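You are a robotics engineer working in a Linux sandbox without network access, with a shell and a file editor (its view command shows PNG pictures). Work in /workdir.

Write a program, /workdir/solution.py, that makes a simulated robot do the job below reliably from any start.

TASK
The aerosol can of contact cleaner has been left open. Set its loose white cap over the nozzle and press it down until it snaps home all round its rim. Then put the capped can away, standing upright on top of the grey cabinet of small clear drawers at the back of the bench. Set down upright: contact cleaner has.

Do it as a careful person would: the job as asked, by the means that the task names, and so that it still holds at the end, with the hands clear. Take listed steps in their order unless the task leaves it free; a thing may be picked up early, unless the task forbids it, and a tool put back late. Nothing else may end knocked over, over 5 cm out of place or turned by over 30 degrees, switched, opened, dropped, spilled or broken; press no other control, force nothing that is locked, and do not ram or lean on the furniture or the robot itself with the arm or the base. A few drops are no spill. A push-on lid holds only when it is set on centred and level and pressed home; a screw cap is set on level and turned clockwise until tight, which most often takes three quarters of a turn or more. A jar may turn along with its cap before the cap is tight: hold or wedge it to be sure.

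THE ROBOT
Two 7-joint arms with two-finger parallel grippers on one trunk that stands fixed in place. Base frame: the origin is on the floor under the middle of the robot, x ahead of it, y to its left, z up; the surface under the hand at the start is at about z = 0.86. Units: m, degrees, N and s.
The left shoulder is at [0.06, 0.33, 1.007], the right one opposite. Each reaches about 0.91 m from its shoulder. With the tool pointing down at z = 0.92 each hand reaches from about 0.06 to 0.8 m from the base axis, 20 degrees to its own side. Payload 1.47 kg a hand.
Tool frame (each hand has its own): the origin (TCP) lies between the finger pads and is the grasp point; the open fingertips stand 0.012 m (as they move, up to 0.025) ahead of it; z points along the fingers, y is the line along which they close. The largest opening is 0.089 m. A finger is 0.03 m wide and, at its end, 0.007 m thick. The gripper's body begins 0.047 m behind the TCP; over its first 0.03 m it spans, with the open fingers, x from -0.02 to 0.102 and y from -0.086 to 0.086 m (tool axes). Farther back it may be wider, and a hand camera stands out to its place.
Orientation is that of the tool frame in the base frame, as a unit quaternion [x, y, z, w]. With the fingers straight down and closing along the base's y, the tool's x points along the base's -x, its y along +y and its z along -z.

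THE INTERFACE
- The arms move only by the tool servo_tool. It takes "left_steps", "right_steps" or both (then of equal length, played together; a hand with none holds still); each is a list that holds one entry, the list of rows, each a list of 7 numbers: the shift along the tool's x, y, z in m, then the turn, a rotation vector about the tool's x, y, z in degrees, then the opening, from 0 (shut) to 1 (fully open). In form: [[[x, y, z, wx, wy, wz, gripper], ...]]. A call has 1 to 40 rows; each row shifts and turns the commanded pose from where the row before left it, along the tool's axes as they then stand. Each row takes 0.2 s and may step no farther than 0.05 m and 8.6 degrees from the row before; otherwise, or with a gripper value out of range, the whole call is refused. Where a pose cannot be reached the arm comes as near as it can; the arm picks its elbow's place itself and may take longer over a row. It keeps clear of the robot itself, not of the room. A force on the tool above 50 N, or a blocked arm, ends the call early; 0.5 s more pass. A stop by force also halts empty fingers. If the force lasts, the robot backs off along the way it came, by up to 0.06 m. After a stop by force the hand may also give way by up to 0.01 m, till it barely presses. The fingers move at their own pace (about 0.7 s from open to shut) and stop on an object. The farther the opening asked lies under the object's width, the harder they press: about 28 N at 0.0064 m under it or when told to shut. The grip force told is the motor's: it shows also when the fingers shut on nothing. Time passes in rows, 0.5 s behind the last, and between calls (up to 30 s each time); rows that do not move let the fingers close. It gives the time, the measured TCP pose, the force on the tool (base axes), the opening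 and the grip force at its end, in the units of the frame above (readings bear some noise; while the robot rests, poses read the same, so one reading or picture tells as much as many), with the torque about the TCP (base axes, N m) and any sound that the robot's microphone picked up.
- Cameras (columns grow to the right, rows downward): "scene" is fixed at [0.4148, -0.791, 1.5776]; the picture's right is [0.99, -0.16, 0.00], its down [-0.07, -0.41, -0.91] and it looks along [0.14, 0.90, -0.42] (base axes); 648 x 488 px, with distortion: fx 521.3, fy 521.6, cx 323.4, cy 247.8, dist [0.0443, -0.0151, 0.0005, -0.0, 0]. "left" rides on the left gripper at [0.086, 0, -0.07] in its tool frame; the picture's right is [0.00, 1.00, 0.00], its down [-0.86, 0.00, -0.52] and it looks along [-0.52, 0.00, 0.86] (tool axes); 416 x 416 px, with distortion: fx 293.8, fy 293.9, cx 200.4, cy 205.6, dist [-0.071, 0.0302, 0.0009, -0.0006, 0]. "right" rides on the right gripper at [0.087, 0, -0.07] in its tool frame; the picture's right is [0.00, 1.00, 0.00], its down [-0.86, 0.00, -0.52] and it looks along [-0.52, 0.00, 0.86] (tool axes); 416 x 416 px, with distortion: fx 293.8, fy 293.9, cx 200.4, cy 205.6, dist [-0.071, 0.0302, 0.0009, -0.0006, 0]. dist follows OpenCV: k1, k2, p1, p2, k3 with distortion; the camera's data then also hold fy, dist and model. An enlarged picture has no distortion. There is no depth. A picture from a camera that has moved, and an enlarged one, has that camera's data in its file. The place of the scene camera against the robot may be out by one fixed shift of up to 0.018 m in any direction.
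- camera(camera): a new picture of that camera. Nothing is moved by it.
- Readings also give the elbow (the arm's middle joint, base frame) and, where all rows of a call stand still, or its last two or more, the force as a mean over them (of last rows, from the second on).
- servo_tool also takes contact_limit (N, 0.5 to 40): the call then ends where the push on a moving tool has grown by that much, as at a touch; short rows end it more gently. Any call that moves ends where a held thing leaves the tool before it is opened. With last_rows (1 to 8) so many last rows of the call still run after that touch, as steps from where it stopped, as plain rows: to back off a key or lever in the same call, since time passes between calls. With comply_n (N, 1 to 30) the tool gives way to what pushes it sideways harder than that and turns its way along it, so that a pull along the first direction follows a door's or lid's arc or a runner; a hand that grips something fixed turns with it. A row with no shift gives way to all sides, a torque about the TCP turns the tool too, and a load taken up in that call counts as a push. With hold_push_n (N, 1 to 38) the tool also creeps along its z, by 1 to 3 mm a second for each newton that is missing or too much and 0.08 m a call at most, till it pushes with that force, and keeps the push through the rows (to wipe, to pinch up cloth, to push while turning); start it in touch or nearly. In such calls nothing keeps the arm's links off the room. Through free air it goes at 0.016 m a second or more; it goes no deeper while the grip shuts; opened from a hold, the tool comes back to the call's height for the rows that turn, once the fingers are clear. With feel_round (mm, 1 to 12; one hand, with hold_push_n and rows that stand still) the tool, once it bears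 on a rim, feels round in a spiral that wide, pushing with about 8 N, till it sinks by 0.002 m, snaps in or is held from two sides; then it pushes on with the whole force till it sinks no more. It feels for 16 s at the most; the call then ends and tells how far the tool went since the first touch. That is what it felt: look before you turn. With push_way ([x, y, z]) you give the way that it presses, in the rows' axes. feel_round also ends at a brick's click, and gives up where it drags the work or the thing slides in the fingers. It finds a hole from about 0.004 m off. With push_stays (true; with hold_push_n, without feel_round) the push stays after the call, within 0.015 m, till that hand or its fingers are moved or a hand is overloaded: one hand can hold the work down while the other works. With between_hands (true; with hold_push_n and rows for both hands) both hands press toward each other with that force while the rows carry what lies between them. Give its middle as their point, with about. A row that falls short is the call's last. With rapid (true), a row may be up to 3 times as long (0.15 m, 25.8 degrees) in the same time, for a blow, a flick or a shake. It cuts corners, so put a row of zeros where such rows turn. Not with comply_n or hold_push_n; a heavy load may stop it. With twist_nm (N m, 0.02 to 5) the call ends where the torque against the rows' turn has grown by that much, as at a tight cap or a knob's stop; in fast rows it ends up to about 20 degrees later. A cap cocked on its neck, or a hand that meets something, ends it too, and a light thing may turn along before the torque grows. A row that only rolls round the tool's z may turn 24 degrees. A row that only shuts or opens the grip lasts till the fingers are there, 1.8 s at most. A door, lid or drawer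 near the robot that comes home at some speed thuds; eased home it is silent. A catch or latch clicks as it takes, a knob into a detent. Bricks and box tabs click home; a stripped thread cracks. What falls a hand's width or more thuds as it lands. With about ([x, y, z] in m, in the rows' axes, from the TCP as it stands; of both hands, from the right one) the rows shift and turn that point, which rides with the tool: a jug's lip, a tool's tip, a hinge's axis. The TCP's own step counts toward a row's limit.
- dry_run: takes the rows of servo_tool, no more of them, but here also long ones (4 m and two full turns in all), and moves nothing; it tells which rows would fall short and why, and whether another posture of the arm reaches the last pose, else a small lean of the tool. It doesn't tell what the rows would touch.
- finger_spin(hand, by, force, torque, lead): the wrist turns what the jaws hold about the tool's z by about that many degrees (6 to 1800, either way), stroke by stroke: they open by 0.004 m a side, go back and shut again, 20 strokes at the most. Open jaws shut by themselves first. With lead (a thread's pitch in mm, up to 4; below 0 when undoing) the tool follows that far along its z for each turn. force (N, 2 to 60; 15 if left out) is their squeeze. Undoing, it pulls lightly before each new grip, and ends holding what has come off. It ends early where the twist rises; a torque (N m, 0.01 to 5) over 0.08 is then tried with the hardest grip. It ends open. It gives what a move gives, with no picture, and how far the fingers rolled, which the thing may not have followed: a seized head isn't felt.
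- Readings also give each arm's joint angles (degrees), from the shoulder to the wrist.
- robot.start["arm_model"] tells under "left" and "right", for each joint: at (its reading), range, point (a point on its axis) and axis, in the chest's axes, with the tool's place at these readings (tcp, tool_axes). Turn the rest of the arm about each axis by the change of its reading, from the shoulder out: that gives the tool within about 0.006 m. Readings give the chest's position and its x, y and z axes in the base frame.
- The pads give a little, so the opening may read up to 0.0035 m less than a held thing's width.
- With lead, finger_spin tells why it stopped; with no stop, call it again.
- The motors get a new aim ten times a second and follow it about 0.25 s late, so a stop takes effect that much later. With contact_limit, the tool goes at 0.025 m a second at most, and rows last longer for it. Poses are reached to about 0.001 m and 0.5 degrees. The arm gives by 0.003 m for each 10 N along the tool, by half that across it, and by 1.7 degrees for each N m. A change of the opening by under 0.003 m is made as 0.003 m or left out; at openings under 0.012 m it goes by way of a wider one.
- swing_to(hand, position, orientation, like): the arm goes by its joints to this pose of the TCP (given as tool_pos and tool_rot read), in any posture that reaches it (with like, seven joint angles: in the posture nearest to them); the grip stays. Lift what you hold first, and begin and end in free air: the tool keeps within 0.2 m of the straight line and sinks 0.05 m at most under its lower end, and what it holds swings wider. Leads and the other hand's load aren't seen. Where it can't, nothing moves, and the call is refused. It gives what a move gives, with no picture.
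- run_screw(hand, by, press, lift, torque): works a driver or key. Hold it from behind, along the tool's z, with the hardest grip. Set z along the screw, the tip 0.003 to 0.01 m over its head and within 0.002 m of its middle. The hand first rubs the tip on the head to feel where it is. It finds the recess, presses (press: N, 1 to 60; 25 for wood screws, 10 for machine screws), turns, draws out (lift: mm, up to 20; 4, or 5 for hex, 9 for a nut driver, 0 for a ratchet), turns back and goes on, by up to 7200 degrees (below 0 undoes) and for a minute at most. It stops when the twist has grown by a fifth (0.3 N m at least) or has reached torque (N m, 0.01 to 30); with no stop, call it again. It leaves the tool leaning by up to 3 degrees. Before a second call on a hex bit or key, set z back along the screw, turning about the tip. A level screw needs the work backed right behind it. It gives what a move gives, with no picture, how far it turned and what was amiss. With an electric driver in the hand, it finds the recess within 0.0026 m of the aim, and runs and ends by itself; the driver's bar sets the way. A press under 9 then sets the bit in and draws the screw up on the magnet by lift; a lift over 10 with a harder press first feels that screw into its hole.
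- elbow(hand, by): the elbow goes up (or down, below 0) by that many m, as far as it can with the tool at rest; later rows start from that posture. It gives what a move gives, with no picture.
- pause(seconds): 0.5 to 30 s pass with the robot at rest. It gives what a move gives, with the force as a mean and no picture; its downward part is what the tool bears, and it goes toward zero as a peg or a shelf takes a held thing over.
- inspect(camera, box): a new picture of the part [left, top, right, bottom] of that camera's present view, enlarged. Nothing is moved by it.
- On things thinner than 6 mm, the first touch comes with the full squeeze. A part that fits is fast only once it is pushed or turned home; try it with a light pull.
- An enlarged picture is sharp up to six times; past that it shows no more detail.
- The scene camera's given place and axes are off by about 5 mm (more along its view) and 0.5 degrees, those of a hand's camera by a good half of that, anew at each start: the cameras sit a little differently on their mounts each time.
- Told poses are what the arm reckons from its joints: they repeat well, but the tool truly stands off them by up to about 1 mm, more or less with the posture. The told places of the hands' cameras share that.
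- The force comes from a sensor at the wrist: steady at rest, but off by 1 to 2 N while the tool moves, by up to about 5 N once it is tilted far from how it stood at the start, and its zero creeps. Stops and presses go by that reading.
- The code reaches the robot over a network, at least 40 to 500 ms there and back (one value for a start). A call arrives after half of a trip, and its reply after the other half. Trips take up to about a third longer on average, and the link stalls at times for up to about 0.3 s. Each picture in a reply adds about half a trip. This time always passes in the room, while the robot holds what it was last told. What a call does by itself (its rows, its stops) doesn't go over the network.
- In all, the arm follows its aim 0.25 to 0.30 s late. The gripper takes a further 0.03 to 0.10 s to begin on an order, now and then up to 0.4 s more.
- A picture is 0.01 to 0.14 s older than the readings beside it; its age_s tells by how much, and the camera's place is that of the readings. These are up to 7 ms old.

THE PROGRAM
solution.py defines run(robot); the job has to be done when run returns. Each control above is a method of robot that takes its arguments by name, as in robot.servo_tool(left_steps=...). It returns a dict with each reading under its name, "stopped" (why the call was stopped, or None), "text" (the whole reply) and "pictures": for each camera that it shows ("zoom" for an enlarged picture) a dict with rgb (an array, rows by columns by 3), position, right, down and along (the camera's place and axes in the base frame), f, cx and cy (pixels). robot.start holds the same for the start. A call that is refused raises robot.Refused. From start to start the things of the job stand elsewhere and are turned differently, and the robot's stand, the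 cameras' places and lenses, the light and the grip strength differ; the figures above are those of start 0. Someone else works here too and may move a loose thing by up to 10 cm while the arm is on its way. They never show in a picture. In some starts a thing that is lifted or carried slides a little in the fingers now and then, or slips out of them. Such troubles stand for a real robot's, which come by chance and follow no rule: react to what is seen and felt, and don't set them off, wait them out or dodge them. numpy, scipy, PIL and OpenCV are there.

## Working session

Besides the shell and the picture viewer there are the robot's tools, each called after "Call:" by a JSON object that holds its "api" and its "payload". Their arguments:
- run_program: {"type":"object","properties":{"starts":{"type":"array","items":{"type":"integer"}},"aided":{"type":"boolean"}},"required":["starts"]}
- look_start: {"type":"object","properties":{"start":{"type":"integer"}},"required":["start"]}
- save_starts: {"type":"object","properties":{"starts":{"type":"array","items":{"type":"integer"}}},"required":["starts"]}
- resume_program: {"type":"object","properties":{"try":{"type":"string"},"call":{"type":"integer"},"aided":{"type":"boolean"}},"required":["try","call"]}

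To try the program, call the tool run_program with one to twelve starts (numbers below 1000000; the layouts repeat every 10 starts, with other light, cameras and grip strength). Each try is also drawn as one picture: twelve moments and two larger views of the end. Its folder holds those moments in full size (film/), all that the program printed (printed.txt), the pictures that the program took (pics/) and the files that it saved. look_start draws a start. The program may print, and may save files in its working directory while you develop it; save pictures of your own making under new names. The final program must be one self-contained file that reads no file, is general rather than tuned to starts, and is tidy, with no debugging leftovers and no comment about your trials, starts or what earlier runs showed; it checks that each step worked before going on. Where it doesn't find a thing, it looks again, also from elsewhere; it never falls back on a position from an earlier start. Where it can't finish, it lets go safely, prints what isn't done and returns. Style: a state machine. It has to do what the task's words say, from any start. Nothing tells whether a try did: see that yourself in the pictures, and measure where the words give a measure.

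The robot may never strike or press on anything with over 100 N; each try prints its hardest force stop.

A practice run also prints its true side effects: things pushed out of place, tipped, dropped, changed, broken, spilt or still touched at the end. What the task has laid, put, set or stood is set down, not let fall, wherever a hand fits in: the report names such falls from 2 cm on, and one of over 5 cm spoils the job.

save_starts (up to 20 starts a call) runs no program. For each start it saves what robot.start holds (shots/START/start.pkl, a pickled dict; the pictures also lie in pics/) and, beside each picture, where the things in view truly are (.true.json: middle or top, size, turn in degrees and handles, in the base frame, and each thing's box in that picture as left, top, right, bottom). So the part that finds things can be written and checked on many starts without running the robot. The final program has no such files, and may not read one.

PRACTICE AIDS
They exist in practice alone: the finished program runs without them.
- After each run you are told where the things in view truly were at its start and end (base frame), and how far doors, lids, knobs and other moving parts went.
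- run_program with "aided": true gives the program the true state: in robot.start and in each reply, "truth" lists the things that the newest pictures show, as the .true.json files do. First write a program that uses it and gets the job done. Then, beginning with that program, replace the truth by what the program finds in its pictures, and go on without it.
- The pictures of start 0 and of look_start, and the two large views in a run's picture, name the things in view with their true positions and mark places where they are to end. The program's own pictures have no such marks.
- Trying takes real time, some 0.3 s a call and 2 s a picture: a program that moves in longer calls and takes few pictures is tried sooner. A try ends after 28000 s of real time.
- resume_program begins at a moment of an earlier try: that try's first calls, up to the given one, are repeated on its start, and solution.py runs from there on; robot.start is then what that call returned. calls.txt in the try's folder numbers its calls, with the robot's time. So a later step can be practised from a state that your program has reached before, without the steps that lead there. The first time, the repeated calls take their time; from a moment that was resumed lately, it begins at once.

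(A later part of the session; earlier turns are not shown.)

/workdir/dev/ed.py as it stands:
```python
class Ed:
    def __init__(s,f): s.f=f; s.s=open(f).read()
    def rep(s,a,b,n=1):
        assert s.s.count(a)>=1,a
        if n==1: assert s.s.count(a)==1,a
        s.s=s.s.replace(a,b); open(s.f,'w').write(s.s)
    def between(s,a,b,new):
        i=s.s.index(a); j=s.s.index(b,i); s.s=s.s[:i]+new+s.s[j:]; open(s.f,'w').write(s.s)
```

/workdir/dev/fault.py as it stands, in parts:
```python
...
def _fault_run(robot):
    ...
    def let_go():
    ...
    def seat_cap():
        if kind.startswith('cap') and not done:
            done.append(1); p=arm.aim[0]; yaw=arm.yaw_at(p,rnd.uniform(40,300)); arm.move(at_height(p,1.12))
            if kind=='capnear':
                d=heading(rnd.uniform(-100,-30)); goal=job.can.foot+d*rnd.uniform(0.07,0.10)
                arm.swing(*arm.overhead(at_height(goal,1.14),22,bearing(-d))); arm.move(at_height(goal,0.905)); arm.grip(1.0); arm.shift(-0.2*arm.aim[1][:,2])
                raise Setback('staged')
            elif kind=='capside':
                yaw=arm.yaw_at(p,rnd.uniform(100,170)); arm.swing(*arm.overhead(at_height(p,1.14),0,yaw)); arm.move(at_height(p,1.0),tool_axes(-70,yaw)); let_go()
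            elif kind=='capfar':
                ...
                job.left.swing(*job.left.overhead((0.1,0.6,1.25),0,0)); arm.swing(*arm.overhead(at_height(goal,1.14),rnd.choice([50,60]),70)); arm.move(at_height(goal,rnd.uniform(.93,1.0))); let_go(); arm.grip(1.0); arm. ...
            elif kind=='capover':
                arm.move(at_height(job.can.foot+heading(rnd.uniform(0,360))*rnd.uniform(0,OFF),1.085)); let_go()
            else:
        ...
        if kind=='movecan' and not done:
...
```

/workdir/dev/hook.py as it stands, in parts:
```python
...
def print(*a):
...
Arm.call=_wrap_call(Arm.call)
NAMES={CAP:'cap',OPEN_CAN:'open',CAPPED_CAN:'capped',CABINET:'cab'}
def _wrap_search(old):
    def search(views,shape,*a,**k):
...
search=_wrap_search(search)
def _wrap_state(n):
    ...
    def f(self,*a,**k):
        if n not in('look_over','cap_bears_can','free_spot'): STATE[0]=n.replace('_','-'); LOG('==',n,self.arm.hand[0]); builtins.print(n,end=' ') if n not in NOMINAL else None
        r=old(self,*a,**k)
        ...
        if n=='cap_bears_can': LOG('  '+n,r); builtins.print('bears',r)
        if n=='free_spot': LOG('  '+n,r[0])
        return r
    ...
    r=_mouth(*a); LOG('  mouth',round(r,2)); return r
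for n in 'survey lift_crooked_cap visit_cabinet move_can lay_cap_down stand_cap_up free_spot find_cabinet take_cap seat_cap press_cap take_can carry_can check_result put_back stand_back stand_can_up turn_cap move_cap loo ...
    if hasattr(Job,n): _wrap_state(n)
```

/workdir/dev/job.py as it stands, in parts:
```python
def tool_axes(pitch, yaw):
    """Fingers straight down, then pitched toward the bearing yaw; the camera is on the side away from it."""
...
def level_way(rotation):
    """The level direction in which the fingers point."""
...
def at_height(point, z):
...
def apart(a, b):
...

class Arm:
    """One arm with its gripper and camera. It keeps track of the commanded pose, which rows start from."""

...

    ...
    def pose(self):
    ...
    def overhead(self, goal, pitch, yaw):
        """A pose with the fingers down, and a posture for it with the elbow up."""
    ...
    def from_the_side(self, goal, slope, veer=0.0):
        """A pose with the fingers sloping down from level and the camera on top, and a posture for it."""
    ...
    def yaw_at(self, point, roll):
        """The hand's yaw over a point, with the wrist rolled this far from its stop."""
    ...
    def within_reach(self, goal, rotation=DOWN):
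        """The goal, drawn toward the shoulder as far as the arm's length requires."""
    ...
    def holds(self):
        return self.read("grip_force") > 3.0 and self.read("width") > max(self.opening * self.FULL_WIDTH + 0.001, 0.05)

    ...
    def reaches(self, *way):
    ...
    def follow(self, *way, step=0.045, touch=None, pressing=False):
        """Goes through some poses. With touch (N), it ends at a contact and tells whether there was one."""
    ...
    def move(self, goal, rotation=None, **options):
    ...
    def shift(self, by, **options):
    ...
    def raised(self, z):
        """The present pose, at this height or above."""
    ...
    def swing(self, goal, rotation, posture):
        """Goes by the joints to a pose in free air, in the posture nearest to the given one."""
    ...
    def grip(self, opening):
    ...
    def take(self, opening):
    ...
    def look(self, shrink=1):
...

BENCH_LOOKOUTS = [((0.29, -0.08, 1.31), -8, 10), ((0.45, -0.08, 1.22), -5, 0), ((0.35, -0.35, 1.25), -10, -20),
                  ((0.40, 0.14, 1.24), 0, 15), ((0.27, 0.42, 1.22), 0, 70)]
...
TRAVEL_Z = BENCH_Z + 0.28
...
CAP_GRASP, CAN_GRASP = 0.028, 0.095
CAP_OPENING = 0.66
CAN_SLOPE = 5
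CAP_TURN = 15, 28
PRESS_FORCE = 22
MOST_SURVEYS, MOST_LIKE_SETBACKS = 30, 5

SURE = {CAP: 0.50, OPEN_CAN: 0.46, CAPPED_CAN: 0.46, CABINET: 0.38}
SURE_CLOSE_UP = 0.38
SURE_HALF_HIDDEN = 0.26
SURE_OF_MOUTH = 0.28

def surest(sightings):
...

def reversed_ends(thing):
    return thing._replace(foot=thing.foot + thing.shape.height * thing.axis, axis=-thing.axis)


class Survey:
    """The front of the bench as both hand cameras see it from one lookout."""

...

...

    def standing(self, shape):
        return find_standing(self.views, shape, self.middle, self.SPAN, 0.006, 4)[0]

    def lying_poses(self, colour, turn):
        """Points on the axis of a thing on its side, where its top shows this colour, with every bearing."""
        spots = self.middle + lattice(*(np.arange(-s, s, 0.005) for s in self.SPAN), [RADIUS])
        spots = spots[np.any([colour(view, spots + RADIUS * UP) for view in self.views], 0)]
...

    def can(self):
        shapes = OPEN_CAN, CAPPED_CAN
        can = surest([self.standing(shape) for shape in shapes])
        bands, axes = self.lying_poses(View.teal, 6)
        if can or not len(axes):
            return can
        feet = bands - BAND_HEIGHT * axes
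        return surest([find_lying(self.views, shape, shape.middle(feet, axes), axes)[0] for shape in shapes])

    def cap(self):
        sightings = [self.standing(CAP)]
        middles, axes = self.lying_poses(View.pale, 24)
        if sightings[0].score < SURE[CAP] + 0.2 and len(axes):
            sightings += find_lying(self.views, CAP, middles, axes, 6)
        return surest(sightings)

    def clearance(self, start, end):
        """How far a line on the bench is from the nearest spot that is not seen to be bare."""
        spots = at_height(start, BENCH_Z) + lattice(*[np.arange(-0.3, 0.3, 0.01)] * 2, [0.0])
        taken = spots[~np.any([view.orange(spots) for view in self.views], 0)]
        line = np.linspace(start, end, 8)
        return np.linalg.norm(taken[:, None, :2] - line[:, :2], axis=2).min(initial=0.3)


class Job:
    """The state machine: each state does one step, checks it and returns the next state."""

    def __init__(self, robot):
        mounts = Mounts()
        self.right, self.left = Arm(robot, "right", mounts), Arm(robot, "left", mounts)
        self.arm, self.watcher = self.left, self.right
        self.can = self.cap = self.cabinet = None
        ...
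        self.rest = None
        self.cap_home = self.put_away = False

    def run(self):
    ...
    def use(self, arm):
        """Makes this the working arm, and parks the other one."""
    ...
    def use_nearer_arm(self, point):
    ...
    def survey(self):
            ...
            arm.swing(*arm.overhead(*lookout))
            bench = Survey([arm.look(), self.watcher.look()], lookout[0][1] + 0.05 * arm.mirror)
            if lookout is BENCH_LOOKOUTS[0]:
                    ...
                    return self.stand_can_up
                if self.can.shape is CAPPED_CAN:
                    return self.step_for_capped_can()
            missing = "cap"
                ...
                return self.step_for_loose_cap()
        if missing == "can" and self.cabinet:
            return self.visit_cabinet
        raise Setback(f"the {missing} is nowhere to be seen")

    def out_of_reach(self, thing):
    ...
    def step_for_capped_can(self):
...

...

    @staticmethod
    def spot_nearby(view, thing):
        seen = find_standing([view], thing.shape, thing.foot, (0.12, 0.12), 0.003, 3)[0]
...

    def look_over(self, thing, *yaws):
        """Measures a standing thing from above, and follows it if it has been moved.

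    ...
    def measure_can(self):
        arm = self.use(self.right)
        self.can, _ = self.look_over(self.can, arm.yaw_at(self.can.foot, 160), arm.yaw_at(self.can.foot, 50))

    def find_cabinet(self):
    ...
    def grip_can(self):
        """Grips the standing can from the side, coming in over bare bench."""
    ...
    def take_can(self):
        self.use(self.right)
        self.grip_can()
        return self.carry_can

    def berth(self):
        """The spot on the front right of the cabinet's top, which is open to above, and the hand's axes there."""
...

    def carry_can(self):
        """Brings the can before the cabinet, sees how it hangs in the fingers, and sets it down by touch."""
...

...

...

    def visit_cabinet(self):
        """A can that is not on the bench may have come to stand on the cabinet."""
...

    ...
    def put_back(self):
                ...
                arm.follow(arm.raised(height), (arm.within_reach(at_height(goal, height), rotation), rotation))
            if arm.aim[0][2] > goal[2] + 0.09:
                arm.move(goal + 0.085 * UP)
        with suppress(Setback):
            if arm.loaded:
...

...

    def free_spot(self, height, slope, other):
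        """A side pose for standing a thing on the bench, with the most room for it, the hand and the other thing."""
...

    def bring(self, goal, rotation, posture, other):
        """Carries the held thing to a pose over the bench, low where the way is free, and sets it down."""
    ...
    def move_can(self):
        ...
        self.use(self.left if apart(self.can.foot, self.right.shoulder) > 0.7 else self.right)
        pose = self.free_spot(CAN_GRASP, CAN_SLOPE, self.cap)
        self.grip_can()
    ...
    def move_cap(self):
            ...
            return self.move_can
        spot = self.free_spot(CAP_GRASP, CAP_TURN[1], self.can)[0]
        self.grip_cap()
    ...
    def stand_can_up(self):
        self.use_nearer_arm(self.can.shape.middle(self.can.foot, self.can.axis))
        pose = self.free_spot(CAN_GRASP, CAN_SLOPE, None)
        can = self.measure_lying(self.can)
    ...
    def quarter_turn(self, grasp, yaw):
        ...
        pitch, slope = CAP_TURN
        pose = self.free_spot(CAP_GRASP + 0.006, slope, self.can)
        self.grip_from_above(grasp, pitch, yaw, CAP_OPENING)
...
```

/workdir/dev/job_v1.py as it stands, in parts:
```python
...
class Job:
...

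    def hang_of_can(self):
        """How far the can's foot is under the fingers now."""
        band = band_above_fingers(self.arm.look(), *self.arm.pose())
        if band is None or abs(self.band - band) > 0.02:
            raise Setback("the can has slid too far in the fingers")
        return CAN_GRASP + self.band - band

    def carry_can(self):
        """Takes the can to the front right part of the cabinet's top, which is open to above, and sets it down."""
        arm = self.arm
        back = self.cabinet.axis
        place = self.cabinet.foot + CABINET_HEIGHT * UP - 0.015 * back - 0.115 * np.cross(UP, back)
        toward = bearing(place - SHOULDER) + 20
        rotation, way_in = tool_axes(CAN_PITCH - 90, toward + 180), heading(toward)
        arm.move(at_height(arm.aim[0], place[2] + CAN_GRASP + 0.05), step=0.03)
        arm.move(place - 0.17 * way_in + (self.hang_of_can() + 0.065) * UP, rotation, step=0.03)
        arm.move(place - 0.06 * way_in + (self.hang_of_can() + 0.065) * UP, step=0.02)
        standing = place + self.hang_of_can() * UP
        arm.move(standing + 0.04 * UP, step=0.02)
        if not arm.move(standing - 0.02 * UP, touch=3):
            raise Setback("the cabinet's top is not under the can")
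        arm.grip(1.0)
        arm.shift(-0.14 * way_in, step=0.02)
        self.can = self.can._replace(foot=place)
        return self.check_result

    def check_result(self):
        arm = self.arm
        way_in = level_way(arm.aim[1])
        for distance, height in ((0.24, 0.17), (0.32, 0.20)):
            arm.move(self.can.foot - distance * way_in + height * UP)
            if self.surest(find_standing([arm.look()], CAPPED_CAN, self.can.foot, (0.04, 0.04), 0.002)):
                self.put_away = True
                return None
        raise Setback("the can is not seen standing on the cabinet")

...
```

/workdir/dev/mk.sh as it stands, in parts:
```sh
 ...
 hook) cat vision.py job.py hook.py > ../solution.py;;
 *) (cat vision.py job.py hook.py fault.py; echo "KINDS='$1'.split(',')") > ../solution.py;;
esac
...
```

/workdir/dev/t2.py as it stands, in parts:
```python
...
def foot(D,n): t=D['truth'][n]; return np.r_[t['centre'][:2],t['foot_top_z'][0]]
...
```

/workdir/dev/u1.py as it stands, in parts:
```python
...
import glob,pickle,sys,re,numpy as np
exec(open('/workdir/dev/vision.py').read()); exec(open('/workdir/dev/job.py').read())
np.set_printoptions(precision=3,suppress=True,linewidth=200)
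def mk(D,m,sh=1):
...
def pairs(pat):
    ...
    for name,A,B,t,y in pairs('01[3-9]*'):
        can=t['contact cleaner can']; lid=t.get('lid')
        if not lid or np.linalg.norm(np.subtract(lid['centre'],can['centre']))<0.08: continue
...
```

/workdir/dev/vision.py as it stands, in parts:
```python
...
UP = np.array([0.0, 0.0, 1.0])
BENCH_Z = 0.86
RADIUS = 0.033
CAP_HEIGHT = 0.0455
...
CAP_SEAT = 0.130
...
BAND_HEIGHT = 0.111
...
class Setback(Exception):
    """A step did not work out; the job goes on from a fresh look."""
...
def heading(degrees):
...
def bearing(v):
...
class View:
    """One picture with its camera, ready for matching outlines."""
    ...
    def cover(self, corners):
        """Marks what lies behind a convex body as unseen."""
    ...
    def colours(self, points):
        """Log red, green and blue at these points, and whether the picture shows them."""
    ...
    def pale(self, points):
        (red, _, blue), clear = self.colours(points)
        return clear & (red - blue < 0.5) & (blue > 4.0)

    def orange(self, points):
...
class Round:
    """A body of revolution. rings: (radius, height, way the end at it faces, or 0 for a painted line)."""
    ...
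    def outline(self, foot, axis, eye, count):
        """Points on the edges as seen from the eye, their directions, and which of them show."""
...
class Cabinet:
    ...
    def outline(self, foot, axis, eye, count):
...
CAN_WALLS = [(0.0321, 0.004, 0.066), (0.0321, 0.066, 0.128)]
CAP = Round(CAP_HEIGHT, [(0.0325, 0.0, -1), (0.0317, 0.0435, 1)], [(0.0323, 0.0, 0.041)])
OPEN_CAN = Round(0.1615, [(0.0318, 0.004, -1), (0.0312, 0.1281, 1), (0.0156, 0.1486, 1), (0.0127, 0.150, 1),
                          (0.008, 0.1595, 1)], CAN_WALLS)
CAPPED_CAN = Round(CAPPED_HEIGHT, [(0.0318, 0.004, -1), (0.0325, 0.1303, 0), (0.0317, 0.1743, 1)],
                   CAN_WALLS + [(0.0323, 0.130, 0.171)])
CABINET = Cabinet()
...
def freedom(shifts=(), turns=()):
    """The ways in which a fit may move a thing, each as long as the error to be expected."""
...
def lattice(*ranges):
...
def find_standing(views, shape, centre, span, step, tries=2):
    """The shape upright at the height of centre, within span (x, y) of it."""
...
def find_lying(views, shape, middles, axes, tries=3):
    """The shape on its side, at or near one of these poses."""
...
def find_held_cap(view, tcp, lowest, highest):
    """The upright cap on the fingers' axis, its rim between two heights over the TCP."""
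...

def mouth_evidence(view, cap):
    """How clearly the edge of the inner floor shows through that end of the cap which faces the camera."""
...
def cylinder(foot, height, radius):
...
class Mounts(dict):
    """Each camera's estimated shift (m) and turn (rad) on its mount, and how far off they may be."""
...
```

```bash
cd /workdir; ls runs/015_start32/film runs/015_start32/pics | head -30; python - <<'EOF'
import cv2,glob
fs=sorted(glob.glob('/workdir/runs/015_start32/film/*'))
print(fs)
EOF
```

```text
runs/015_start32/film:
00_0s.png
01_19s.png
02_30s.png
03_57s.png
04_77s.png
05_99s.png
06_113s.png
07_142s.png
08_171s.png
09_213s.png
10_243s.png
11_285s.png

runs/015_start32/pics:
000_left.json
000_left.png
000_right.json
000_right.png
000_scene.json
000_scene.png
004_right.json
004_right.png
005_left.json
005_left.png
008_right.json
008_right.png
010_right.json
010_right.png
013_right.json
['/workdir/runs/015_start32/film/00_0s.png', '/workdir/runs/015_start32/film/01_19s.png', '/workdir/runs/015_start32/film/02_30s.png', '/workdir/runs/015_start32/film/03_57s.png', '/workdir/runs/015_start32/film/04_77s.png', '/workdir/runs/015_start32/film/05_99s.png', '/workdir/runs/015_start32/film/06_113s.png', '/workdir/runs/015_start32/film/07_142s.png', '/workdir/runs/015_start32/film/08_171s.png', '/workdir/runs/015_start32/film/09_213s.png', '/workdir/runs/015_start32/film/10_243s.png', '/workdir/runs/015_start32/film/11_285s.png']
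```

View /workdir/start0/pics/000_right.png

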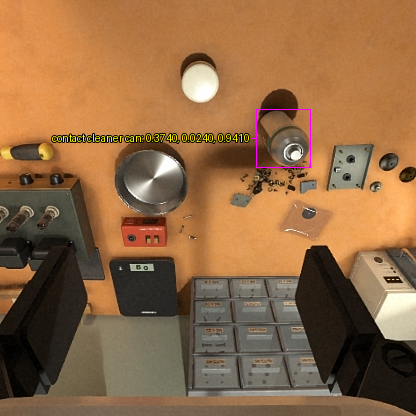

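View /workdir/runs/015_start32/film/07_142s.png

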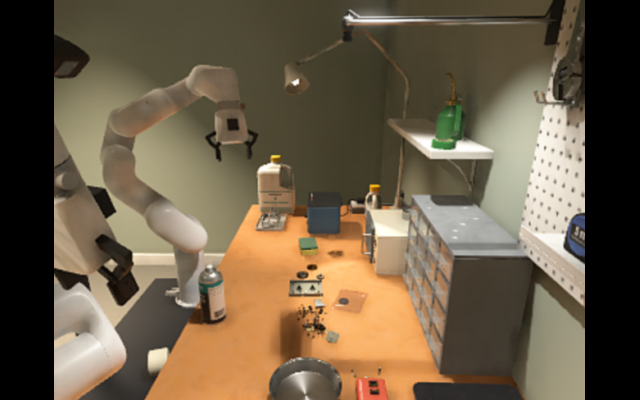

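```bash
cd /workdir/dev; cp job.py job_v2.py; cp vision.py vision_v2.py; cat > x1.py <<'EOF'
from ed import Ed
v=Ed('vision.py'); j=Ed('job.py')
v.rep('''CAPPED_CAN = Round(''','''CAN_BODY = Round(CAP_SEAT, [(0.0318, 0.004, -1)], CAN_WALLS)
CAPPED_CAN = Round(''')
v.rep('''def mouth_evidence(view, cap):''','''def find_perched_cap(views, can):
    """The cap on top of the standing can, however it leans."""
    poses = lattice(np.radians([0, 10, 20, 30, 40]), np.arange(0, 360, 20), np.arange(0, 0.033, 0.008),
                    [0.143, 0.150, 0.157])
    lean, toward = poses[:, :1], heading(poses[:, 1])
    axes = np.sin(lean) * toward + np.cos(lean) * UP
    middles = can.foot + poses[:, 2:3] * toward + poses[:, 3:] * UP
    return search(views, CAP, middles - axes * CAP_HEIGHT / 2, axes, freedom(0.005 * np.eye(3), 0.15 * np.eye(3)[:2]))[0]


def bench_coloured(views, thing):
    """Whether the inside of an outline shows the bench, as that of a round shadow does."""
    middle, votes = thing.shape.middle(thing.foot, thing.axis), []
    for view in views:
        rim = thing.shape.outline(thing.foot[None], thing.axis[None], view.eye, 16)[0][0]
        inside = np.vstack([middle + share * (rim - middle) for share in (0.3, 0.7)])
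        votes += list(view.orange(inside)[view.colours(inside)[1]])
    return sum(votes) > 0.5 * len(votes)


def mouth_evidence(view, cap):''')
v.rep('''        return clear & (red - blue < 0.5) & (blue > 4.0)''','''        return clear & (blue > 3.6) & ~self.orange(points)''')
v.rep('''        (red, _, blue), clear = self.colours(points)''','''        (_, _, blue), clear = self.colours(points)''')

j.rep("SURE = {CAP: 0.50, OPEN_CAN: 0.46, CAPPED_CAN: 0.46, CABINET: 0.38}","SURE = {CAP: 0.50, OPEN_CAN: 0.46, CAPPED_CAN: 0.46, CAN_BODY: 0.50, CABINET: 0.38}")
j.rep("SURE_HALF_HIDDEN = 0.26\n","SURE_IN_HAND = 0.33\nSURE_HALF_HIDDEN = 0.26\n")
j.rep('''def reversed_ends(thing):''','''def lean(thing):
    return float(np.degrees(np.arccos(min(thing.axis[2], 1.0))))


def reversed_ends(thing):''')
j.between('''    def standing(self, shape):''','''    def lying_poses''','''    def standing(self, shape):
        return find_standing(self.views, shape, self.middle, self.SPAN, 0.006, 4)

''')
j.between('''    def can(self):''','''class Job:''','''    def can(self):
        """The can, open or capped; with a cap sitting crooked on it, its body alone."""
        body = surest(self.standing(CAN_BODY))
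        cap = body and surest([find_perched_cap(self.views, body)])
        if cap and lean(cap) > CROOKED:
            return body
        shapes = OPEN_CAN, CAPPED_CAN
        can = surest([self.standing(shape)[0] for shape in shapes])
        bands, axes = self.lying_poses(View.teal, 6)
        if can or not len(axes):
            return can
        feet = bands - BAND_HEIGHT * axes
        return surest([find_lying(self.views, shape, shape.middle(feet, axes), axes)[0] for shape in shapes])

    def cap(self):
        sightings = self.standing(CAP)
        middles, axes = self.lying_poses(View.pale, 24)
        if sightings[0].score < SURE[CAP] + 0.2 and len(axes):
            sightings += find_lying(self.views, CAP, middles, axes, 6)
        return surest([seen for seen in sightings if not bench_coloured(self.views, seen)])

    def clearance(self, start, end, lifted=None):
        """How far a line on the bench is from the nearest spot that is not bare, once a thing has been lifted."""
        spots = at_height(start, BENCH_Z) + lattice(*[np.arange(-0.3, 0.3, 0.01)] * 2, [0.0])
        taken = spots[~np.any([view.orange(spots) for view in self.views], 0)]
        if lifted:
            taken = taken[from_line(taken, lifted.foot, reversed_ends(lifted).foot) > 0.065]
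        return from_line(taken, start, end).min(initial=0.3)


''')
j.rep('''class Arm:''','''def from_line(points, start, end):
    """The level distance of each point from the line between start and end."""
    return np.linalg.norm(points[:, None, :2] - np.linspace(start, end, 12)[:, :2], axis=2).min(1)


class Arm:''')
j.rep("CAN_SLOPE = 5\n","CAN_SLOPE = 5\nCROOKED = 8\n")
j.rep('''                if self.can.shape is CAPPED_CAN:
                    return self.step_for_capped_can()''','''                if self.can.shape is CAN_BODY:
                    return self.lift_crooked_cap
                if self.can.shape is CAPPED_CAN:
                    return self.step_for_capped_can()''')
j.rep('''        self.can, _ = self.look_over(self.can, arm.yaw_at(self.can.foot, 160), arm.yaw_at(self.can.foot, 50))
''','''        self.can, views = self.look_over(self.can, arm.yaw_at(self.can.foot, 160), arm.yaw_at(self.can.foot, 50))
        return views
''')
j.between('''    def carry_can(self):''','''    def visit_cabinet''','''    def hang_of_can(self):
        """How far the foot of the held can is below the TCP."""
        tcp = self.arm.pose()[0]
        cap = find_held_cap(self.arm.look(3), tcp, -CAP_HEIGHT - 0.016, CAP_SEAT - CAN_GRASP + 0.008)
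        if cap.score < SURE_IN_HAND:
            raise Setback("the can does not hang upright in the fingers")
        return CAP_SEAT + tcp[2] - cap.foot[2]

    def carry_can(self):
        """Brings the can before the cabinet, sees how it hangs in the fingers, and sets it down by touch."""
        arm = self.arm
        place, rotation = self.berth()
        way_in = level_way(rotation)

        def way_to(z):
            return arm.raised(BENCH_Z + CAN_GRASP + 0.12), (at_height(place - 0.17 * way_in, z), rotation)

        heights = place[2] + CAN_GRASP + np.arange(0.10, 0.015, -0.01)
        ceiling = next((z for z in heights if arm.reaches(*way_to(z), (at_height(place, z + 0.005), rotation))), None)
        if ceiling is None:
            raise Setback("the cabinet's top is out of reach")
        arm.follow(*way_to(min(ceiling, place[2] + CAN_GRASP + 0.06)))
        hang = self.hang_of_can()
        if ceiling - hang < place[2] + 0.012:
            raise Setback("the can has slid too far in the fingers")
        height = min(ceiling, place[2] + hang + 0.06)
        arm.follow(arm.raised(height), (at_height(place, height), rotation), step=0.03)
        touched = arm.move(place + (CAN_GRASP - 0.02) * UP, touch=3)
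        if not touched or abs(arm.pose()[0][2] - self.hang_of_can() - place[2]) > 0.015:
            raise Setback("the can has not come down on the cabinet's top")
        arm.grip(1.0)
        arm.shift(-0.14 * way_in, step=0.02)
        return self.check_result

''')
j.rep('''            if arm.aim[0][2] > goal[2] + 0.09:
                arm.move(goal + 0.085 * UP)
''','''            if arm.aim[0][2] > goal[2] + 0.11:
                arm.move(goal + 0.105 * UP)
''')
j.between('''    def free_spot(''','''    def bring(''','''    def free_spot(self, thing, height, slope, other):
        """A side pose for standing a thing on the bench: the nearest with room for it, the hand and the other thing."""
        def merit(pose):
            spot, back = pose[0], -level_way(pose[1])
            room = self.bench.clearance(spot, spot + (0.3 if slope < 15 else 0.1) * back, thing)
            if other:
                room = min(room, from_line(other.foot[None], spot, spot + 0.36 * back)[0] - 0.11)
            return min(room, 0.08) - 0.05 * apart(spot, thing.foot)

        spots = lattice(np.arange(0.22, 0.35, 0.03), np.arange(-0.22, 0.17, 0.03), [BENCH_Z + height])
        spots = [spot for spot in spots if max(apart(spot, arm.shoulder) for arm in (self.arm, self.right)) < 0.55]
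        return max((self.arm.from_the_side(spot, slope) for spot in spots), key=merit)

''')
j.rep("self.free_spot(CAN_GRASP, CAN_SLOPE, self.cap)","self.free_spot(self.can, CAN_GRASP, CAN_SLOPE, self.cap)")
j.rep("self.free_spot(CAP_GRASP, CAP_TURN[1], self.can)","self.free_spot(self.cap, CAP_GRASP, CAP_TURN[1], self.can)")
j.rep("self.free_spot(CAN_GRASP, CAN_SLOPE, None)","self.free_spot(self.can, CAN_GRASP, CAN_SLOPE, None)")
j.rep("self.free_spot(CAP_GRASP + 0.006, slope, self.can)","self.free_spot(self.cap, CAP_GRASP + 0.006, slope, self.can)")
j.rep('''    @staticmethod
    def refine_lying(''','''    def lift_crooked_cap(self):
        """Takes the cap off the can along its own axis, to set it on anew."""
        self.can = self.can._replace(shape=CAN_BODY)
        self.cap = surest([find_perched_cap(self.measure_can(), self.can)])
        if not self.cap:
            raise Setback("the cap is not on the can")
        arm, axis = self.arm, self.cap.axis
        grasp = self.cap.foot + CAP_GRASP * axis
        sense = 1 if heading(arm.yaw_at(grasp, 110)) @ axis < 0 else -1
        yaw = bearing(-sense * axis)
        rotation = tool_axes(sense * lean(self.cap), yaw)
        spot = self.free_spot(self.cap, CAP_GRASP, CAP_TURN[1], self.can)[0]
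        arm.swing(*arm.overhead(arm.within_reach(at_height(grasp, TRAVEL_Z)), 0, yaw))
        arm.move(grasp + 0.06 * axis, rotation)
        if arm.move(grasp, touch=3):
            raise Setback("the fingers met something on the way to the cap")
        arm.take(CAP_OPENING)
        self.rest = spot, tool_axes(0, yaw)
        self.can = self.can._replace(shape=OPEN_CAN)
        arm.shift(0.045 * axis, step=0.01)
        return self.seat_cap

    @staticmethod
    def refine_lying(''')
EOF
python x1.py; sed -i "s/NAMES={CAP:'cap',/NAMES={CAN_BODY:'body',CAP:'cap',/; s/if n not in('look_over','cap_bears_can','free_spot')/if n not in('look_over','cap_bears_can','free_spot','hang_of_can')/; s/        if n=='free_spot': /        if n=='hang_of_can': LOG('  hang',round(r,3))\n        if n=='free_spot': /" hook.py
cat > u3.py <<'EOF'
# survey decisions on all stored pairs
from u1 import *
import time
N={CAP:'cap',OPEN_CAN:'open',CAPPED_CAN:'capped',CAN_BODY:'body'}
for name,A,B,t,y in pairs(sys.argv[1]):
    can=t['contact cleaner can']; lid=t.get('lid')
    m=Mounts(); m.update(A.get('mount',{})); vs=[mk(A,m),mk(B,m)]; S=Survey(vs,y); t0=time.time()
    body=S.standing(CAN_BODY)[0]; pc=find_perched_cap(vs,body)
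    o=f"{name} body {np.linalg.norm(body.foot[:2]-can['centre'][:2]):.3f}/{body.score:.2f} perch {pc.score:.2f}/{lean(pc):.0f} on={np.linalg.norm(np.subtract(lid['centre'],can['centre']))<0.08:d} ct={can['tilt']}"
    if np.linalg.norm(np.subtract(lid['centre'],can['centre']))>0.08:
        for v in vs: v.cover(cylinder(at_height(can['centre'],.86),0.155,RADIUS+.003))
        t0=time.time(); c=S.cap(); o+=f" cap {time.time()-t0:.0f}s "+(f"{np.linalg.norm(CAP.middle(c.foot,c.axis)-lid['centre']):.3f}/{c.score:.2f}" if c else '-')
    print(o,flush=True)
EOF
(python u3.py '01[34]*' > /tmp/a.txt & python u3.py '015*' > /tmp/b.txt; wait); cat /tmp/a.txt /tmp/b.txt | sed 's/_start/_/' | awk '{printf "%s%s", $0, (NR%2? " | " : "\n")}'
```

```text
013_30/p01 body 0.001/0.68 perch 0.42/11 on=0 ct=0 cap 0s 0.001/0.83 | 013_30/p13 body 0.001/0.71 perch 0.76/1 on=1 ct=0
013_33/p01 body 0.002/0.64 perch 0.43/17 on=0 ct=0 cap 0s 0.002/0.82 | 013_33/p13 body 0.002/0.63 perch 0.74/2 on=1 ct=0
013_35/p01 body 0.005/0.67 perch 0.40/24 on=0 ct=0 cap 0s 0.002/0.80 | 013_35/p12 body 0.006/0.67 perch 0.76/1 on=1 ct=0
013_36/p01 body 0.007/0.73 perch 0.37/30 on=0 ct=0 cap 0s 0.006/0.70 | 013_36/p13 body 0.004/0.72 perch 0.78/1 on=1 ct=0
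013_39/p01 body 0.004/0.72 perch 0.41/19 on=0 ct=0 cap 0s 0.002/0.83 | 013_39/p13 body 0.002/0.73 perch 0.82/1 on=1 ct=0
014_30/p01 body 0.001/0.70 perch 0.45/22 on=0 ct=0 cap 0s 0.001/0.83 | 014_30/p06 body 0.000/0.71 perch 0.45/22 on=0 ct=0 cap 2s 0.003/0.66
014_30/p18 body 0.011/0.77 perch 0.41/11 on=0 ct=0 cap 0s 0.002/0.80 | 014_30/p29 body 0.002/0.79 perch 0.79/4 on=1 ct=0
014_31/p01 body 0.004/0.73 perch 0.36/15 on=0 ct=0 cap 2s 0.003/0.66 | 014_31/p06 body 0.004/0.69 perch 0.32/17 on=0 ct=0 cap 2s 0.002/0.68
014_31/p23 body 0.002/0.66 perch 0.78/2 on=1 ct=0 | 014_34/p01 body 0.004/0.68 perch 0.36/6 on=0 ct=0 cap 0s 0.005/0.79
014_34/p06 body 0.001/0.69 perch 0.38/15 on=0 ct=0 cap 2s - | 014_34/p08 body 0.004/0.54 perch 0.26/29 on=0 ct=0 cap 2s -
014_34/p10 body 0.004/0.52 perch 0.23/41 on=0 ct=0 cap 3s 0.822/0.50 | 014_34/p12 body 0.051/0.51 perch 0.23/45 on=0 ct=0 cap 2s -
014_34/p14 body 0.050/0.50 perch 0.22/4 on=0 ct=0 cap 3s - | 014_34/p20 body 0.003/0.53 perch 0.22/38 on=0 ct=0 cap 3s -
014_34/p30 body 0.004/0.51 perch 0.21/33 on=0 ct=0 cap 3s - | 014_34/p38 body 0.005/0.55 perch 0.31/33 on=0 ct=0 cap 2s -
014_36/p01 body 0.006/0.72 perch 0.40/21 on=0 ct=0 cap 0s 0.006/0.71 | 014_36/p06 body 0.005/0.71 perch 0.42/22 on=0 ct=0 cap 2s -
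014_36/p08 body 0.007/0.56 perch 0.32/24 on=0 ct=0 cap 2s - | 014_36/p10 body 0.008/0.57 perch 0.33/45 on=0 ct=0 cap 2s 0.003/0.51
014_36/p12 body 0.000/0.58 perch 0.31/39 on=0 ct=0 cap 2s - | 014_36/p14 body 0.000/0.58 perch 0.30/38 on=0 ct=0 cap 3s -
014_36/p16 body 0.004/0.74 perch 0.40/19 on=0 ct=0 cap 2s - | 014_36/p18 body 0.007/0.57 perch 0.33/9 on=0 ct=0 cap 2s -
014_36/p20 body 0.008/0.58 perch 0.31/45 on=0 ct=0 cap 2s 0.003/0.53 | 014_36/p28 body 0.008/0.57 perch 0.36/8 on=0 ct=0 cap 2s -
014_38/p01 body 0.003/0.67 perch 0.37/28 on=0 ct=0 cap 2s 0.001/0.64 | 014_38/p06 body 0.003/0.69 perch 0.35/21 on=0 ct=0 cap 2s 0.006/0.57
014_38/p08 body 0.001/0.64 perch 0.36/41 on=0 ct=0 cap 2s 0.005/0.57 | 014_38/p10 body 0.017/0.60 perch 0.31/47 on=0 ct=0 cap 2s 0.013/0.53
014_38/p12 body 0.004/0.59 perch 0.29/17 on=0 ct=0 cap 1s 0.009/0.62 | 014_38/p18 body 0.002/0.68 perch 0.31/27 on=0 ct=0 cap 2s 0.331/0.62
014_38/p22 body 0.000/0.66 perch 0.28/25 on=0 ct=0 cap 2s 0.005/0.62 | 014_38/p26 body 0.004/0.67 perch 0.30/4 on=0 ct=0 cap 2s 0.004/0.63
014_38/p28 body 0.001/0.61 perch 0.30/34 on=0 ct=0 cap 2s 0.003/0.61 | 014_38/p30 body 0.010/0.55 perch 0.29/44 on=0 ct=0 cap 2s -
014_38/p32 body 0.002/0.62 perch 0.32/16 on=0 ct=0 cap 2s 0.002/0.63 | 014_38/p36 body 0.001/0.65 perch 0.31/6 on=0 ct=0 cap 2s 0.003/0.62
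014_38/p38 body 0.004/0.61 perch 0.37/44 on=0 ct=0 cap 2s 0.003/0.60 | 014_38/p40 body 0.008/0.54 perch 0.29/44 on=0 ct=0 cap 2s -
014_38/p42 body 0.002/0.60 perch 0.30/17 on=0 ct=0 cap 2s 0.003/0.62 | 014_38/p46 body 0.002/0.65 perch 0.29/19 on=0 ct=0 cap 2s 0.002/0.62
014_38/p48 body 0.002/0.60 perch 0.34/42 on=0 ct=0 cap 2s 0.002/0.60 | 014_38/p50 body 0.008/0.53 perch 0.28/44 on=0 ct=0 cap 2s -
014_38/p52 body 0.002/0.61 perch 0.30/35 on=0 ct=0 cap 1s 0.003/0.61 | 014_39/p01 body 0.004/0.72 perch 0.37/1 on=0 ct=0 cap 0s 0.002/0.83
014_39/p06 body 0.004/0.73 perch 0.78/27 on=1 ct=0 | 014_39/p08 body 0.004/0.70 perch 0.76/27 on=1 ct=0
014_39/p10 body 0.004/0.54 perch 0.61/27 on=1 ct=0 | 014_39/p12 body 0.026/0.68 perch 0.68/28 on=1 ct=0
014_39/p18 body 0.004/0.71 perch 0.76/27 on=1 ct=0 | 014_39/p29 body 0.006/0.54 perch 0.61/28 on=1 ct=0
014_39/p39 body 0.004/0.55 perch 0.61/28 on=1 ct=0 | 014_39/p49 body 0.004/0.55 perch 0.61/28 on=1 ct=0
015_27/p01 body 0.004/0.74 perch 0.39/30 on=0 ct=0 cap 0s 0.003/0.76 | 015_27/p13 body 0.005/0.75 perch 0.79/1 on=1 ct=0
015_28/p01 body 0.005/0.67 perch 0.33/6 on=0 ct=0 cap 2s 0.001/0.67 | 015_28/p13 body 0.003/0.70 perch 0.78/1 on=1 ct=0
015_28/p20 body 0.115/0.39 perch 0.31/24 on=1 ct=90 | 015_28/p24 body 0.002/0.63 perch 0.78/3 on=1 ct=0
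015_28/p32 body 0.003/0.52 perch 0.78/3 on=1 ct=0 | 015_28/p36 body 1.041/0.41 perch 0.35/21 on=0 ct=90 cap 2s -
015_28/p38 body 0.947/0.46 perch 0.33/7 on=0 ct=90 cap 2s - | 015_28/p40 body 0.388/0.48 perch 0.10/12 on=0 ct=90 cap 3s -
015_28/p42 body 1.504/0.51 perch 0.33/9 on=0 ct=90 cap 1s - | 015_28/p44 body 1.721/0.41 perch 0.39/30 on=0 ct=90 cap 2s -
015_28/p52 body 0.386/0.50 perch 0.11/21 on=0 ct=90 cap 3s - | 015_31/p01 body 0.004/0.73 perch 0.36/15 on=0 ct=0 cap 2s 0.003/0.66
015_31/p13 body 0.005/0.72 perch 0.78/1 on=1 ct=0 | 015_32/p01 body 0.008/0.74 perch 0.35/5 on=0 ct=0 cap 0s 0.002/0.78
015_32/p08 body 0.002/0.74 perch 0.38/9 on=0 ct=0 cap 2s - | 015_32/p10 body 0.013/0.57 perch 0.35/41 on=0 ct=0 cap 2s -
015_32/p12 body 0.014/0.58 perch 0.28/48 on=0 ct=0 cap 3s - | 015_32/p14 body 0.001/0.62 perch 0.29/41 on=0 ct=0 cap 2s -
015_32/p16 body 0.001/0.57 perch 0.31/42 on=0 ct=0 cap 2s - | 015_32/p20 body 0.012/0.55 perch 0.33/42 on=0 ct=0 cap 2s -
015_32/p22 body 0.014/0.57 perch 0.30/46 on=0 ct=0 cap 3s - | 015_32/p42 body 0.014/0.57 perch 0.30/46 on=0 ct=0 cap 3s -
015_32/p51 body 0.002/0.74 perch 0.38/10 on=0 ct=0 cap 2s - | 015_32/p53 body 0.013/0.58 perch 0.36/41 on=0 ct=0 cap 2s -
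015_32/p55 body 0.014/0.59 perch 0.30/47 on=0 ct=0 cap 3s - | 015_32/p57 body 0.002/0.61 perch 0.30/38 on=0 ct=0 cap 1s -
015_32/p59 body 0.001/0.58 perch 0.32/45 on=0 ct=0 cap 2s - | 015_32/p63 body 0.013/0.57 perch 0.34/41 on=0 ct=0 cap 2s -
015_34/p01 body 0.004/0.67 perch 0.42/16 on=0 ct=0 cap 0s 0.005/0.78 | 015_34/p13 body 0.002/0.69 perch 0.73/1 on=1 ct=0
015_37/p01 body 0.006/0.69 perch 0.31/5 on=0 ct=0 cap 0s 0.002/0.74 | 015_37/p08 body 0.006/0.70 perch 0.30/25 on=0 ct=0 cap 2s 0.002/0.67
015_37/p20 body 0.005/0.72 perch 0.77/0 on=1 ct=0 | 015_37/p24 body 0.499/0.40 perch 0.38/38 on=1 ct=90
015_37/p28 body 0.092/0.42 perch 0.29/24 on=1 ct=90 | 015_37/p32 body 0.542/0.38 perch 0.39/14 on=1 ct=90
015_37/p36 body 0.038/0.40 perch 0.34/27 on=1 ct=90 | 015_37/p44 body 0.002/0.73 perch 0.77/1 on=1 ct=0
015_37/p48 body 0.002/0.72 perch 0.77/0 on=1 ct=0 | 
```

```bash
cd /workdir/dev; cat > x2.py <<'EOF'
from ed import Ed
v=Ed('vision.py'); j=Ed('job.py'); f=Ed('fault.py')
v.rep("BENCH_Z = 0.86\n","BENCH_Z, STAND_Z = 0.86, 0.74\n")
j.rep("SURE_IN_HAND = 0.33\n","SURE_PERCHED = 0.55\nSURE_IN_HAND = 0.33\n")
j.rep('''        cap = body and surest([find_perched_cap(self.views, body)])
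        if cap and lean(cap) > CROOKED:
''','''        cap = body and find_perched_cap(self.views, body)
        if cap and cap.score > SURE_PERCHED and lean(cap) > CROOKED:
''')
j.rep('''        self.cap = surest([find_perched_cap(self.measure_can(), self.can)])
        if not self.cap:
''','''        self.cap = find_perched_cap(self.measure_can(), self.can)
        if self.cap.score < SURE_PERCHED:
''')
j.between('''    """The front of the bench as both''','''    def lying_poses''','''    """A level area, given by its middle and its half sides, as some views show it."""

    def __init__(self, views, middle, span):
        self.views, self.middle, self.span = views, np.array(middle), span

    def standing(self, shape):
        return find_standing(self.views, shape, self.middle, self.span, 0.006, 4)

''')
j.rep("for s in self.SPAN","for s in self.span")
j.rep("Survey([arm.look(), self.watcher.look()], lookout[0][1] + 0.05 * arm.mirror)","Survey([arm.look(), self.watcher.look()], *BENCH_AREA)")
j.rep("BENCH_LOOKOUTS = [","BENCH_AREA = (0.42, 0.0, BENCH_Z), (0.30, 0.56)\nSTAND_AREA = (0.02, 0.0, STAND_Z), (0.10, 0.24)\nSTAND_LOOKOUTS = [((0.13, -0.08, 1.15), -15, 10), ((0.13, 0.05, 1.12), -15, 20)]\nBENCH_LOOKOUTS = [")
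j.rep('''        if missing == "can" and self.cabinet:
            return self.visit_cabinet
        raise Setback(f"the {missing} is nowhere to be seen")
''','''        if missing == "cap":
            return self.search_stand
        if self.cabinet:
            return self.visit_cabinet
        raise Setback("the can is nowhere to be seen")
''')
j.rep("        self.cap_home = self.put_away = False\n","        self.can_moved = self.cap_home = self.put_away = False\n")
j.rep('''        self.grip_can()
        return self.bring(*pose, None)
''','''        self.grip_can()
        self.can_moved = True
        return self.bring(*pose, None)
''')
j.rep('''    def lift_crooked_cap(self):''','''    def search_stand(self):
        """A cap that is not seen on the bench may have rolled onto the robot's stand, or lean on the can."""
        arm, views = self.use(self.right), []
        for lookout in STAND_LOOKOUTS:
            arm.swing(*arm.overhead(*lookout))
            views.append(arm.look())
        self.cap = Survey(views, *STAND_AREA).cap()
        if self.cap:
            return self.fetch_cap
        if not self.can_moved:
            return self.move_can
        raise Setback("the cap is nowhere to be seen")

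    def fetch_cap(self):
        """Brings the cap from the stand to the bench, with the hand leaning away from the bench's edge."""
        arm = self.use_nearer_arm(self.cap.foot)
        spot = self.free_spot(self.cap, RADIUS, CAP_TURN[1], self.can)[0]
        grasp = at_height(CAP.middle(self.cap.foot, self.cap.axis), STAND_Z + RADIUS)
        rotation = tool_axes(CAP_TURN[0], 0)
        arm.swing(*arm.overhead(at_height(grasp, TRAVEL_Z), 0, 0))
        arm.move(grasp - 0.15 * rotation[:, 2], rotation)
        if arm.move(grasp, touch=4) and arm.pose()[0][2] > grasp[2] + 0.008:
            raise Setback("the fingers met something on the way down to the stand")
        arm.take(0.0)
        self.rest = arm.aim
        arm.shift(-0.15 * rotation[:, 2], step=0.03)
        return self.bring(*arm.overhead(spot, CAP_TURN[0], 0), self.can)

    def lift_crooked_cap(self):''')
j.rep("self.opening * self.FULL_WIDTH + 0.001, 0.05)","self.opening * self.FULL_WIDTH + 0.001, 0.035)")
f.rep('''            elif kind=='capover':''','''            elif kind=='capstand':
                goal=np.array([rnd.uniform(.04,.08),rnd.uniform(-.14,.1),rnd.uniform(.80,.86)]); arm.swing(*arm.overhead(at_height(goal,1.14),0,0)); arm.move(goal,tool_axes(rnd.choice([0,35,45]),rnd.uniform(-15,15))); let_go()
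            elif kind=='capover':''')
EOF
python x2.py; sed -i "s/'survey lift_crooked_cap /'survey search_stand fetch_cap lift_crooked_cap /" hook.py; sed -i 's/S=Survey(vs,y)/S=Survey(vs,*BENCH_AREA)/' u1.py u3.py; ./mk.sh capstand
```

```text
(no output)
```

Call:
{"api": "run_program", "payload": {"starts": [30,31,34], "aided": true}}

```text
start 30: the program ran to its end; ended at 347 s after 154 calls; force stops 0; side effects: lubricant can/cap is still touched; picture: runs/016_start30/film.png
truly, at the start (base frame, m): contact cleaner can middle [0.374, 0.024, 0.941], turned 51.0 degrees; small parts cabinet top top [0.864, 0.055, 1.16], turned -90.0 degrees
truly, at the end (base frame, m): contact cleaner can middle [0.374, 0.024, 0.941], turned 51.0 degrees; small parts cabinet top top [0.864, 0.055, 1.16], turned -90.0 degrees; lid middle [0.048, 0.044, 0.763], turned -80.0 degrees; sponge middle [0.46, 0.48, 0.876]
truly, parts that move: joint yoke turns from -40 (shut) to 40 (open) degrees: 2.2 at the start, 2.2 to 2.2 on the way, 2.2 at the end; input selector turns from -55 (shut) to 55 (open) degrees: -55 at the start, -55 to -55 on the way, -55 at the end; test key slides from 0 (shut) to 2 (open) mm: -0 at the start, -0 to -0 on the way, -0 at the end; top right small parts cabinet drawer slides from 0 (shut) to 125 (open) mm: 0 at the start, 0 to 0 on the way, 0 at the end; volume knob turns from -135 (shut) to 135 (open) degrees: -135 at the start, -135 to -135 on the way, -135 at the end; bath lid turns from 0 (shut) to 100 (open) degrees: -0 at the start, -0 to -0 on the way, -0 at the end; bath start key slides from 0 (shut) to 2 (open) mm: -0 at the start, -0 to -0 on the way, -0 at the end; top third small parts cabinet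 drawer slides from 0 (shut) to 125 (open) mm: 0 at the start, 0 to 0 on the way, 0 at the end
FAULT capstand
seat_cap: the held thing slipped out of the fingers
search_stand fetch_cap fetch_cap: the arm fell short of a pose
search_stand fetch_cap fetch_cap: the arm fell short of a pose
search_stand fetch_cap fetch_cap: the arm fell short of a pose
search_stand fetch_cap fetch_cap: the arm fell short of a pose
search_stand fetch_cap fetch_cap: the arm fell short of a pose
Not done: the cap is not pressed home on the can.
Not done: the can does not stand on the cabinet.

start 31: the program ran to its end; ended at 292 s after 154 calls; force stops 0; side effects: lubricant can/cap is still touched; picture: runs/016_start31/film.png
truly, at the start (base frame, m): contact cleaner can middle [0.249, 0.077, 0.941], turned -129.0 degrees; small parts cabinet top top [0.864, 0.105, 1.16], turned -90.0 degrees
truly, at the end (base frame, m): contact cleaner can middle [0.249, 0.077, 0.941], turned -129.0 degrees; small parts cabinet top top [0.864, 0.105, 1.16], turned -90.0 degrees; lid middle [0.061, -0.031, 0.763], turned -91.0 degrees; drive pulley middle [0.45, 0.335, 0.867], turned -90.0 degrees
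truly, parts that move: joint yoke turns from -40 (shut) to 40 (open) degrees: 2.2 at the start, 2.2 to 2.2 on the way, 2.2 at the end; input selector turns from -55 (shut) to 55 (open) degrees: -55 at the start, -55 to -55 on the way, -55 at the end; test key slides from 0 (shut) to 2 (open) mm: -0 at the start, -0 to -0 on the way, -0 at the end; volume knob turns from -135 (shut) to 135 (open) degrees: -135 at the start, -135 to -135 on the way, -135 at the end; vice jaw slides from 0 (shut) to 80 (open) mm: 0 at the start, 0 to 0 on the way, 0 at the end; top right small parts cabinet drawer slides from 0 (shut) to 125 (open) mm: 0 at the start, 0 to 0 on the way, 0 at the end
FAULT capstand
seat_cap: the held thing slipped out of the fingers
search_stand fetch_cap fetch_cap: the arm fell short of a pose
search_stand fetch_cap fetch_cap: the arm fell short of a pose
search_stand fetch_cap fetch_cap: the arm fell short of a pose
search_stand fetch_cap fetch_cap: the arm fell short of a pose
search_stand fetch_cap fetch_cap: the arm fell short of a pose
Not done: the cap is not pressed home on the can.
Not done: the can does not stand on the cabinet.

start 34: the program ran to its end; ended at 256 s after 133 calls; force stops 0; side effects: none; picture: runs/016_start34/film.png
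truly, at the start (base frame, m): contact cleaner can middle [0.192, -0.016, 0.941], turned 11.0 degrees; small parts cabinet top top [0.864, 0.005, 1.16], turned -90.0 degrees; sponge middle [0.46, 0.43, 0.876]; drive pulley middle [0.45, 0.235, 0.867], turned -90.0 degrees; brass gear middle [0.48, 0.29, 0.866], turned -90.0 degrees; nylon pinion middle [0.51, 0.225, 0.866], turned -90.0 degrees; stripped tape transport middle [0.465, 0.15, 0.868], turned -87.0 degrees; bath lid middle [0.518, 0.66, 0.992], turned to -0.0 degrees (shut 0.0, open 100.0)
truly, at the end (base frame, m): contact cleaner can middle [0.841, -0.118, 1.241], turned -82.0 degrees; small parts cabinet top top [0.864, 0.005, 1.16], turned -90.0 degrees; lid middle [0.841, -0.118, 1.313], turned 169.0 degrees; tape measure middle [0.879, -0.42, 1.301], turned -90.0 degrees; top right small parts cabinet drawer middle [0.859, -0.14, 1.108], slid to 0.0 (shut 0.0, open 0.125); adjustable spanner middle [0.914, -0.233, 1.567], turned -175.0 degrees; top third small parts cabinet drawer middle [0.859, -0.043, 1.108], slid to 0.0 (shut 0.0, open 0.125); second right small parts cabinet drawer middle [0.859, -0.14, 1.035], slid to 0.0 (shut 0.0, open 0.125); insulating tape middle [0.836, 0.116, 1.329], turned -71.0 degrees; second third small parts cabinet drawer middle [0.859, -0.043, 1.035], slid to 0.0 (shut 0.0, open 0.125); top second small parts cabinet drawer middle [0.859, 0.054, 1.108], slid to 0.0 (shut 0.0, open 0.125); test key middle [0.622, -0.328, 0.901], slid to -0.0 (shut 0.0, open 0.002); sponge middle [0.46, 0.43, 0.876]; third right small parts cabinet drawer middle [0.859, -0.14, 0.962], slid to 0.0 (shut 0.0, open 0.125)
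truly, parts that move: bath lid turns from 0 (shut) to 100 (open) degrees: -0 at the start, -0 to -0 on the way, -0 at the end; joint yoke turns from -40 (shut) to 40 (open) degrees: 2.2 at the start, 2.2 to 2.2 on the way, 2.2 at the end; input selector turns from -55 (shut) to 55 (open) degrees: -55 at the start, -55 to -55 on the way, -55 at the end; test key slides from 0 (shut) to 2 (open) mm: -0 at the start, -0 to -0 on the way, -0 at the end; top third small parts cabinet drawer slides from 0 (shut) to 125 (open) mm: 0 at the start, 0 to 0 on the way, 0 at the end; volume knob turns from -135 (shut) to 135 (open) degrees: -135 at the start, -135 to -135 on the way, -135 at the end; bath start key slides from 0 (shut) to 2 (open) mm: -0 at the start, -0 to -0 on the way, -0 at the end; top right small parts cabinet drawer slides from 0 (shut) to 125 (open) mm: 0 at the start, 0 to 0 on the way, 0 at the end
FAULT capstand
seat_cap: the held thing slipped out of the fingers
search_stand fetch_cap stand_cap_up
```

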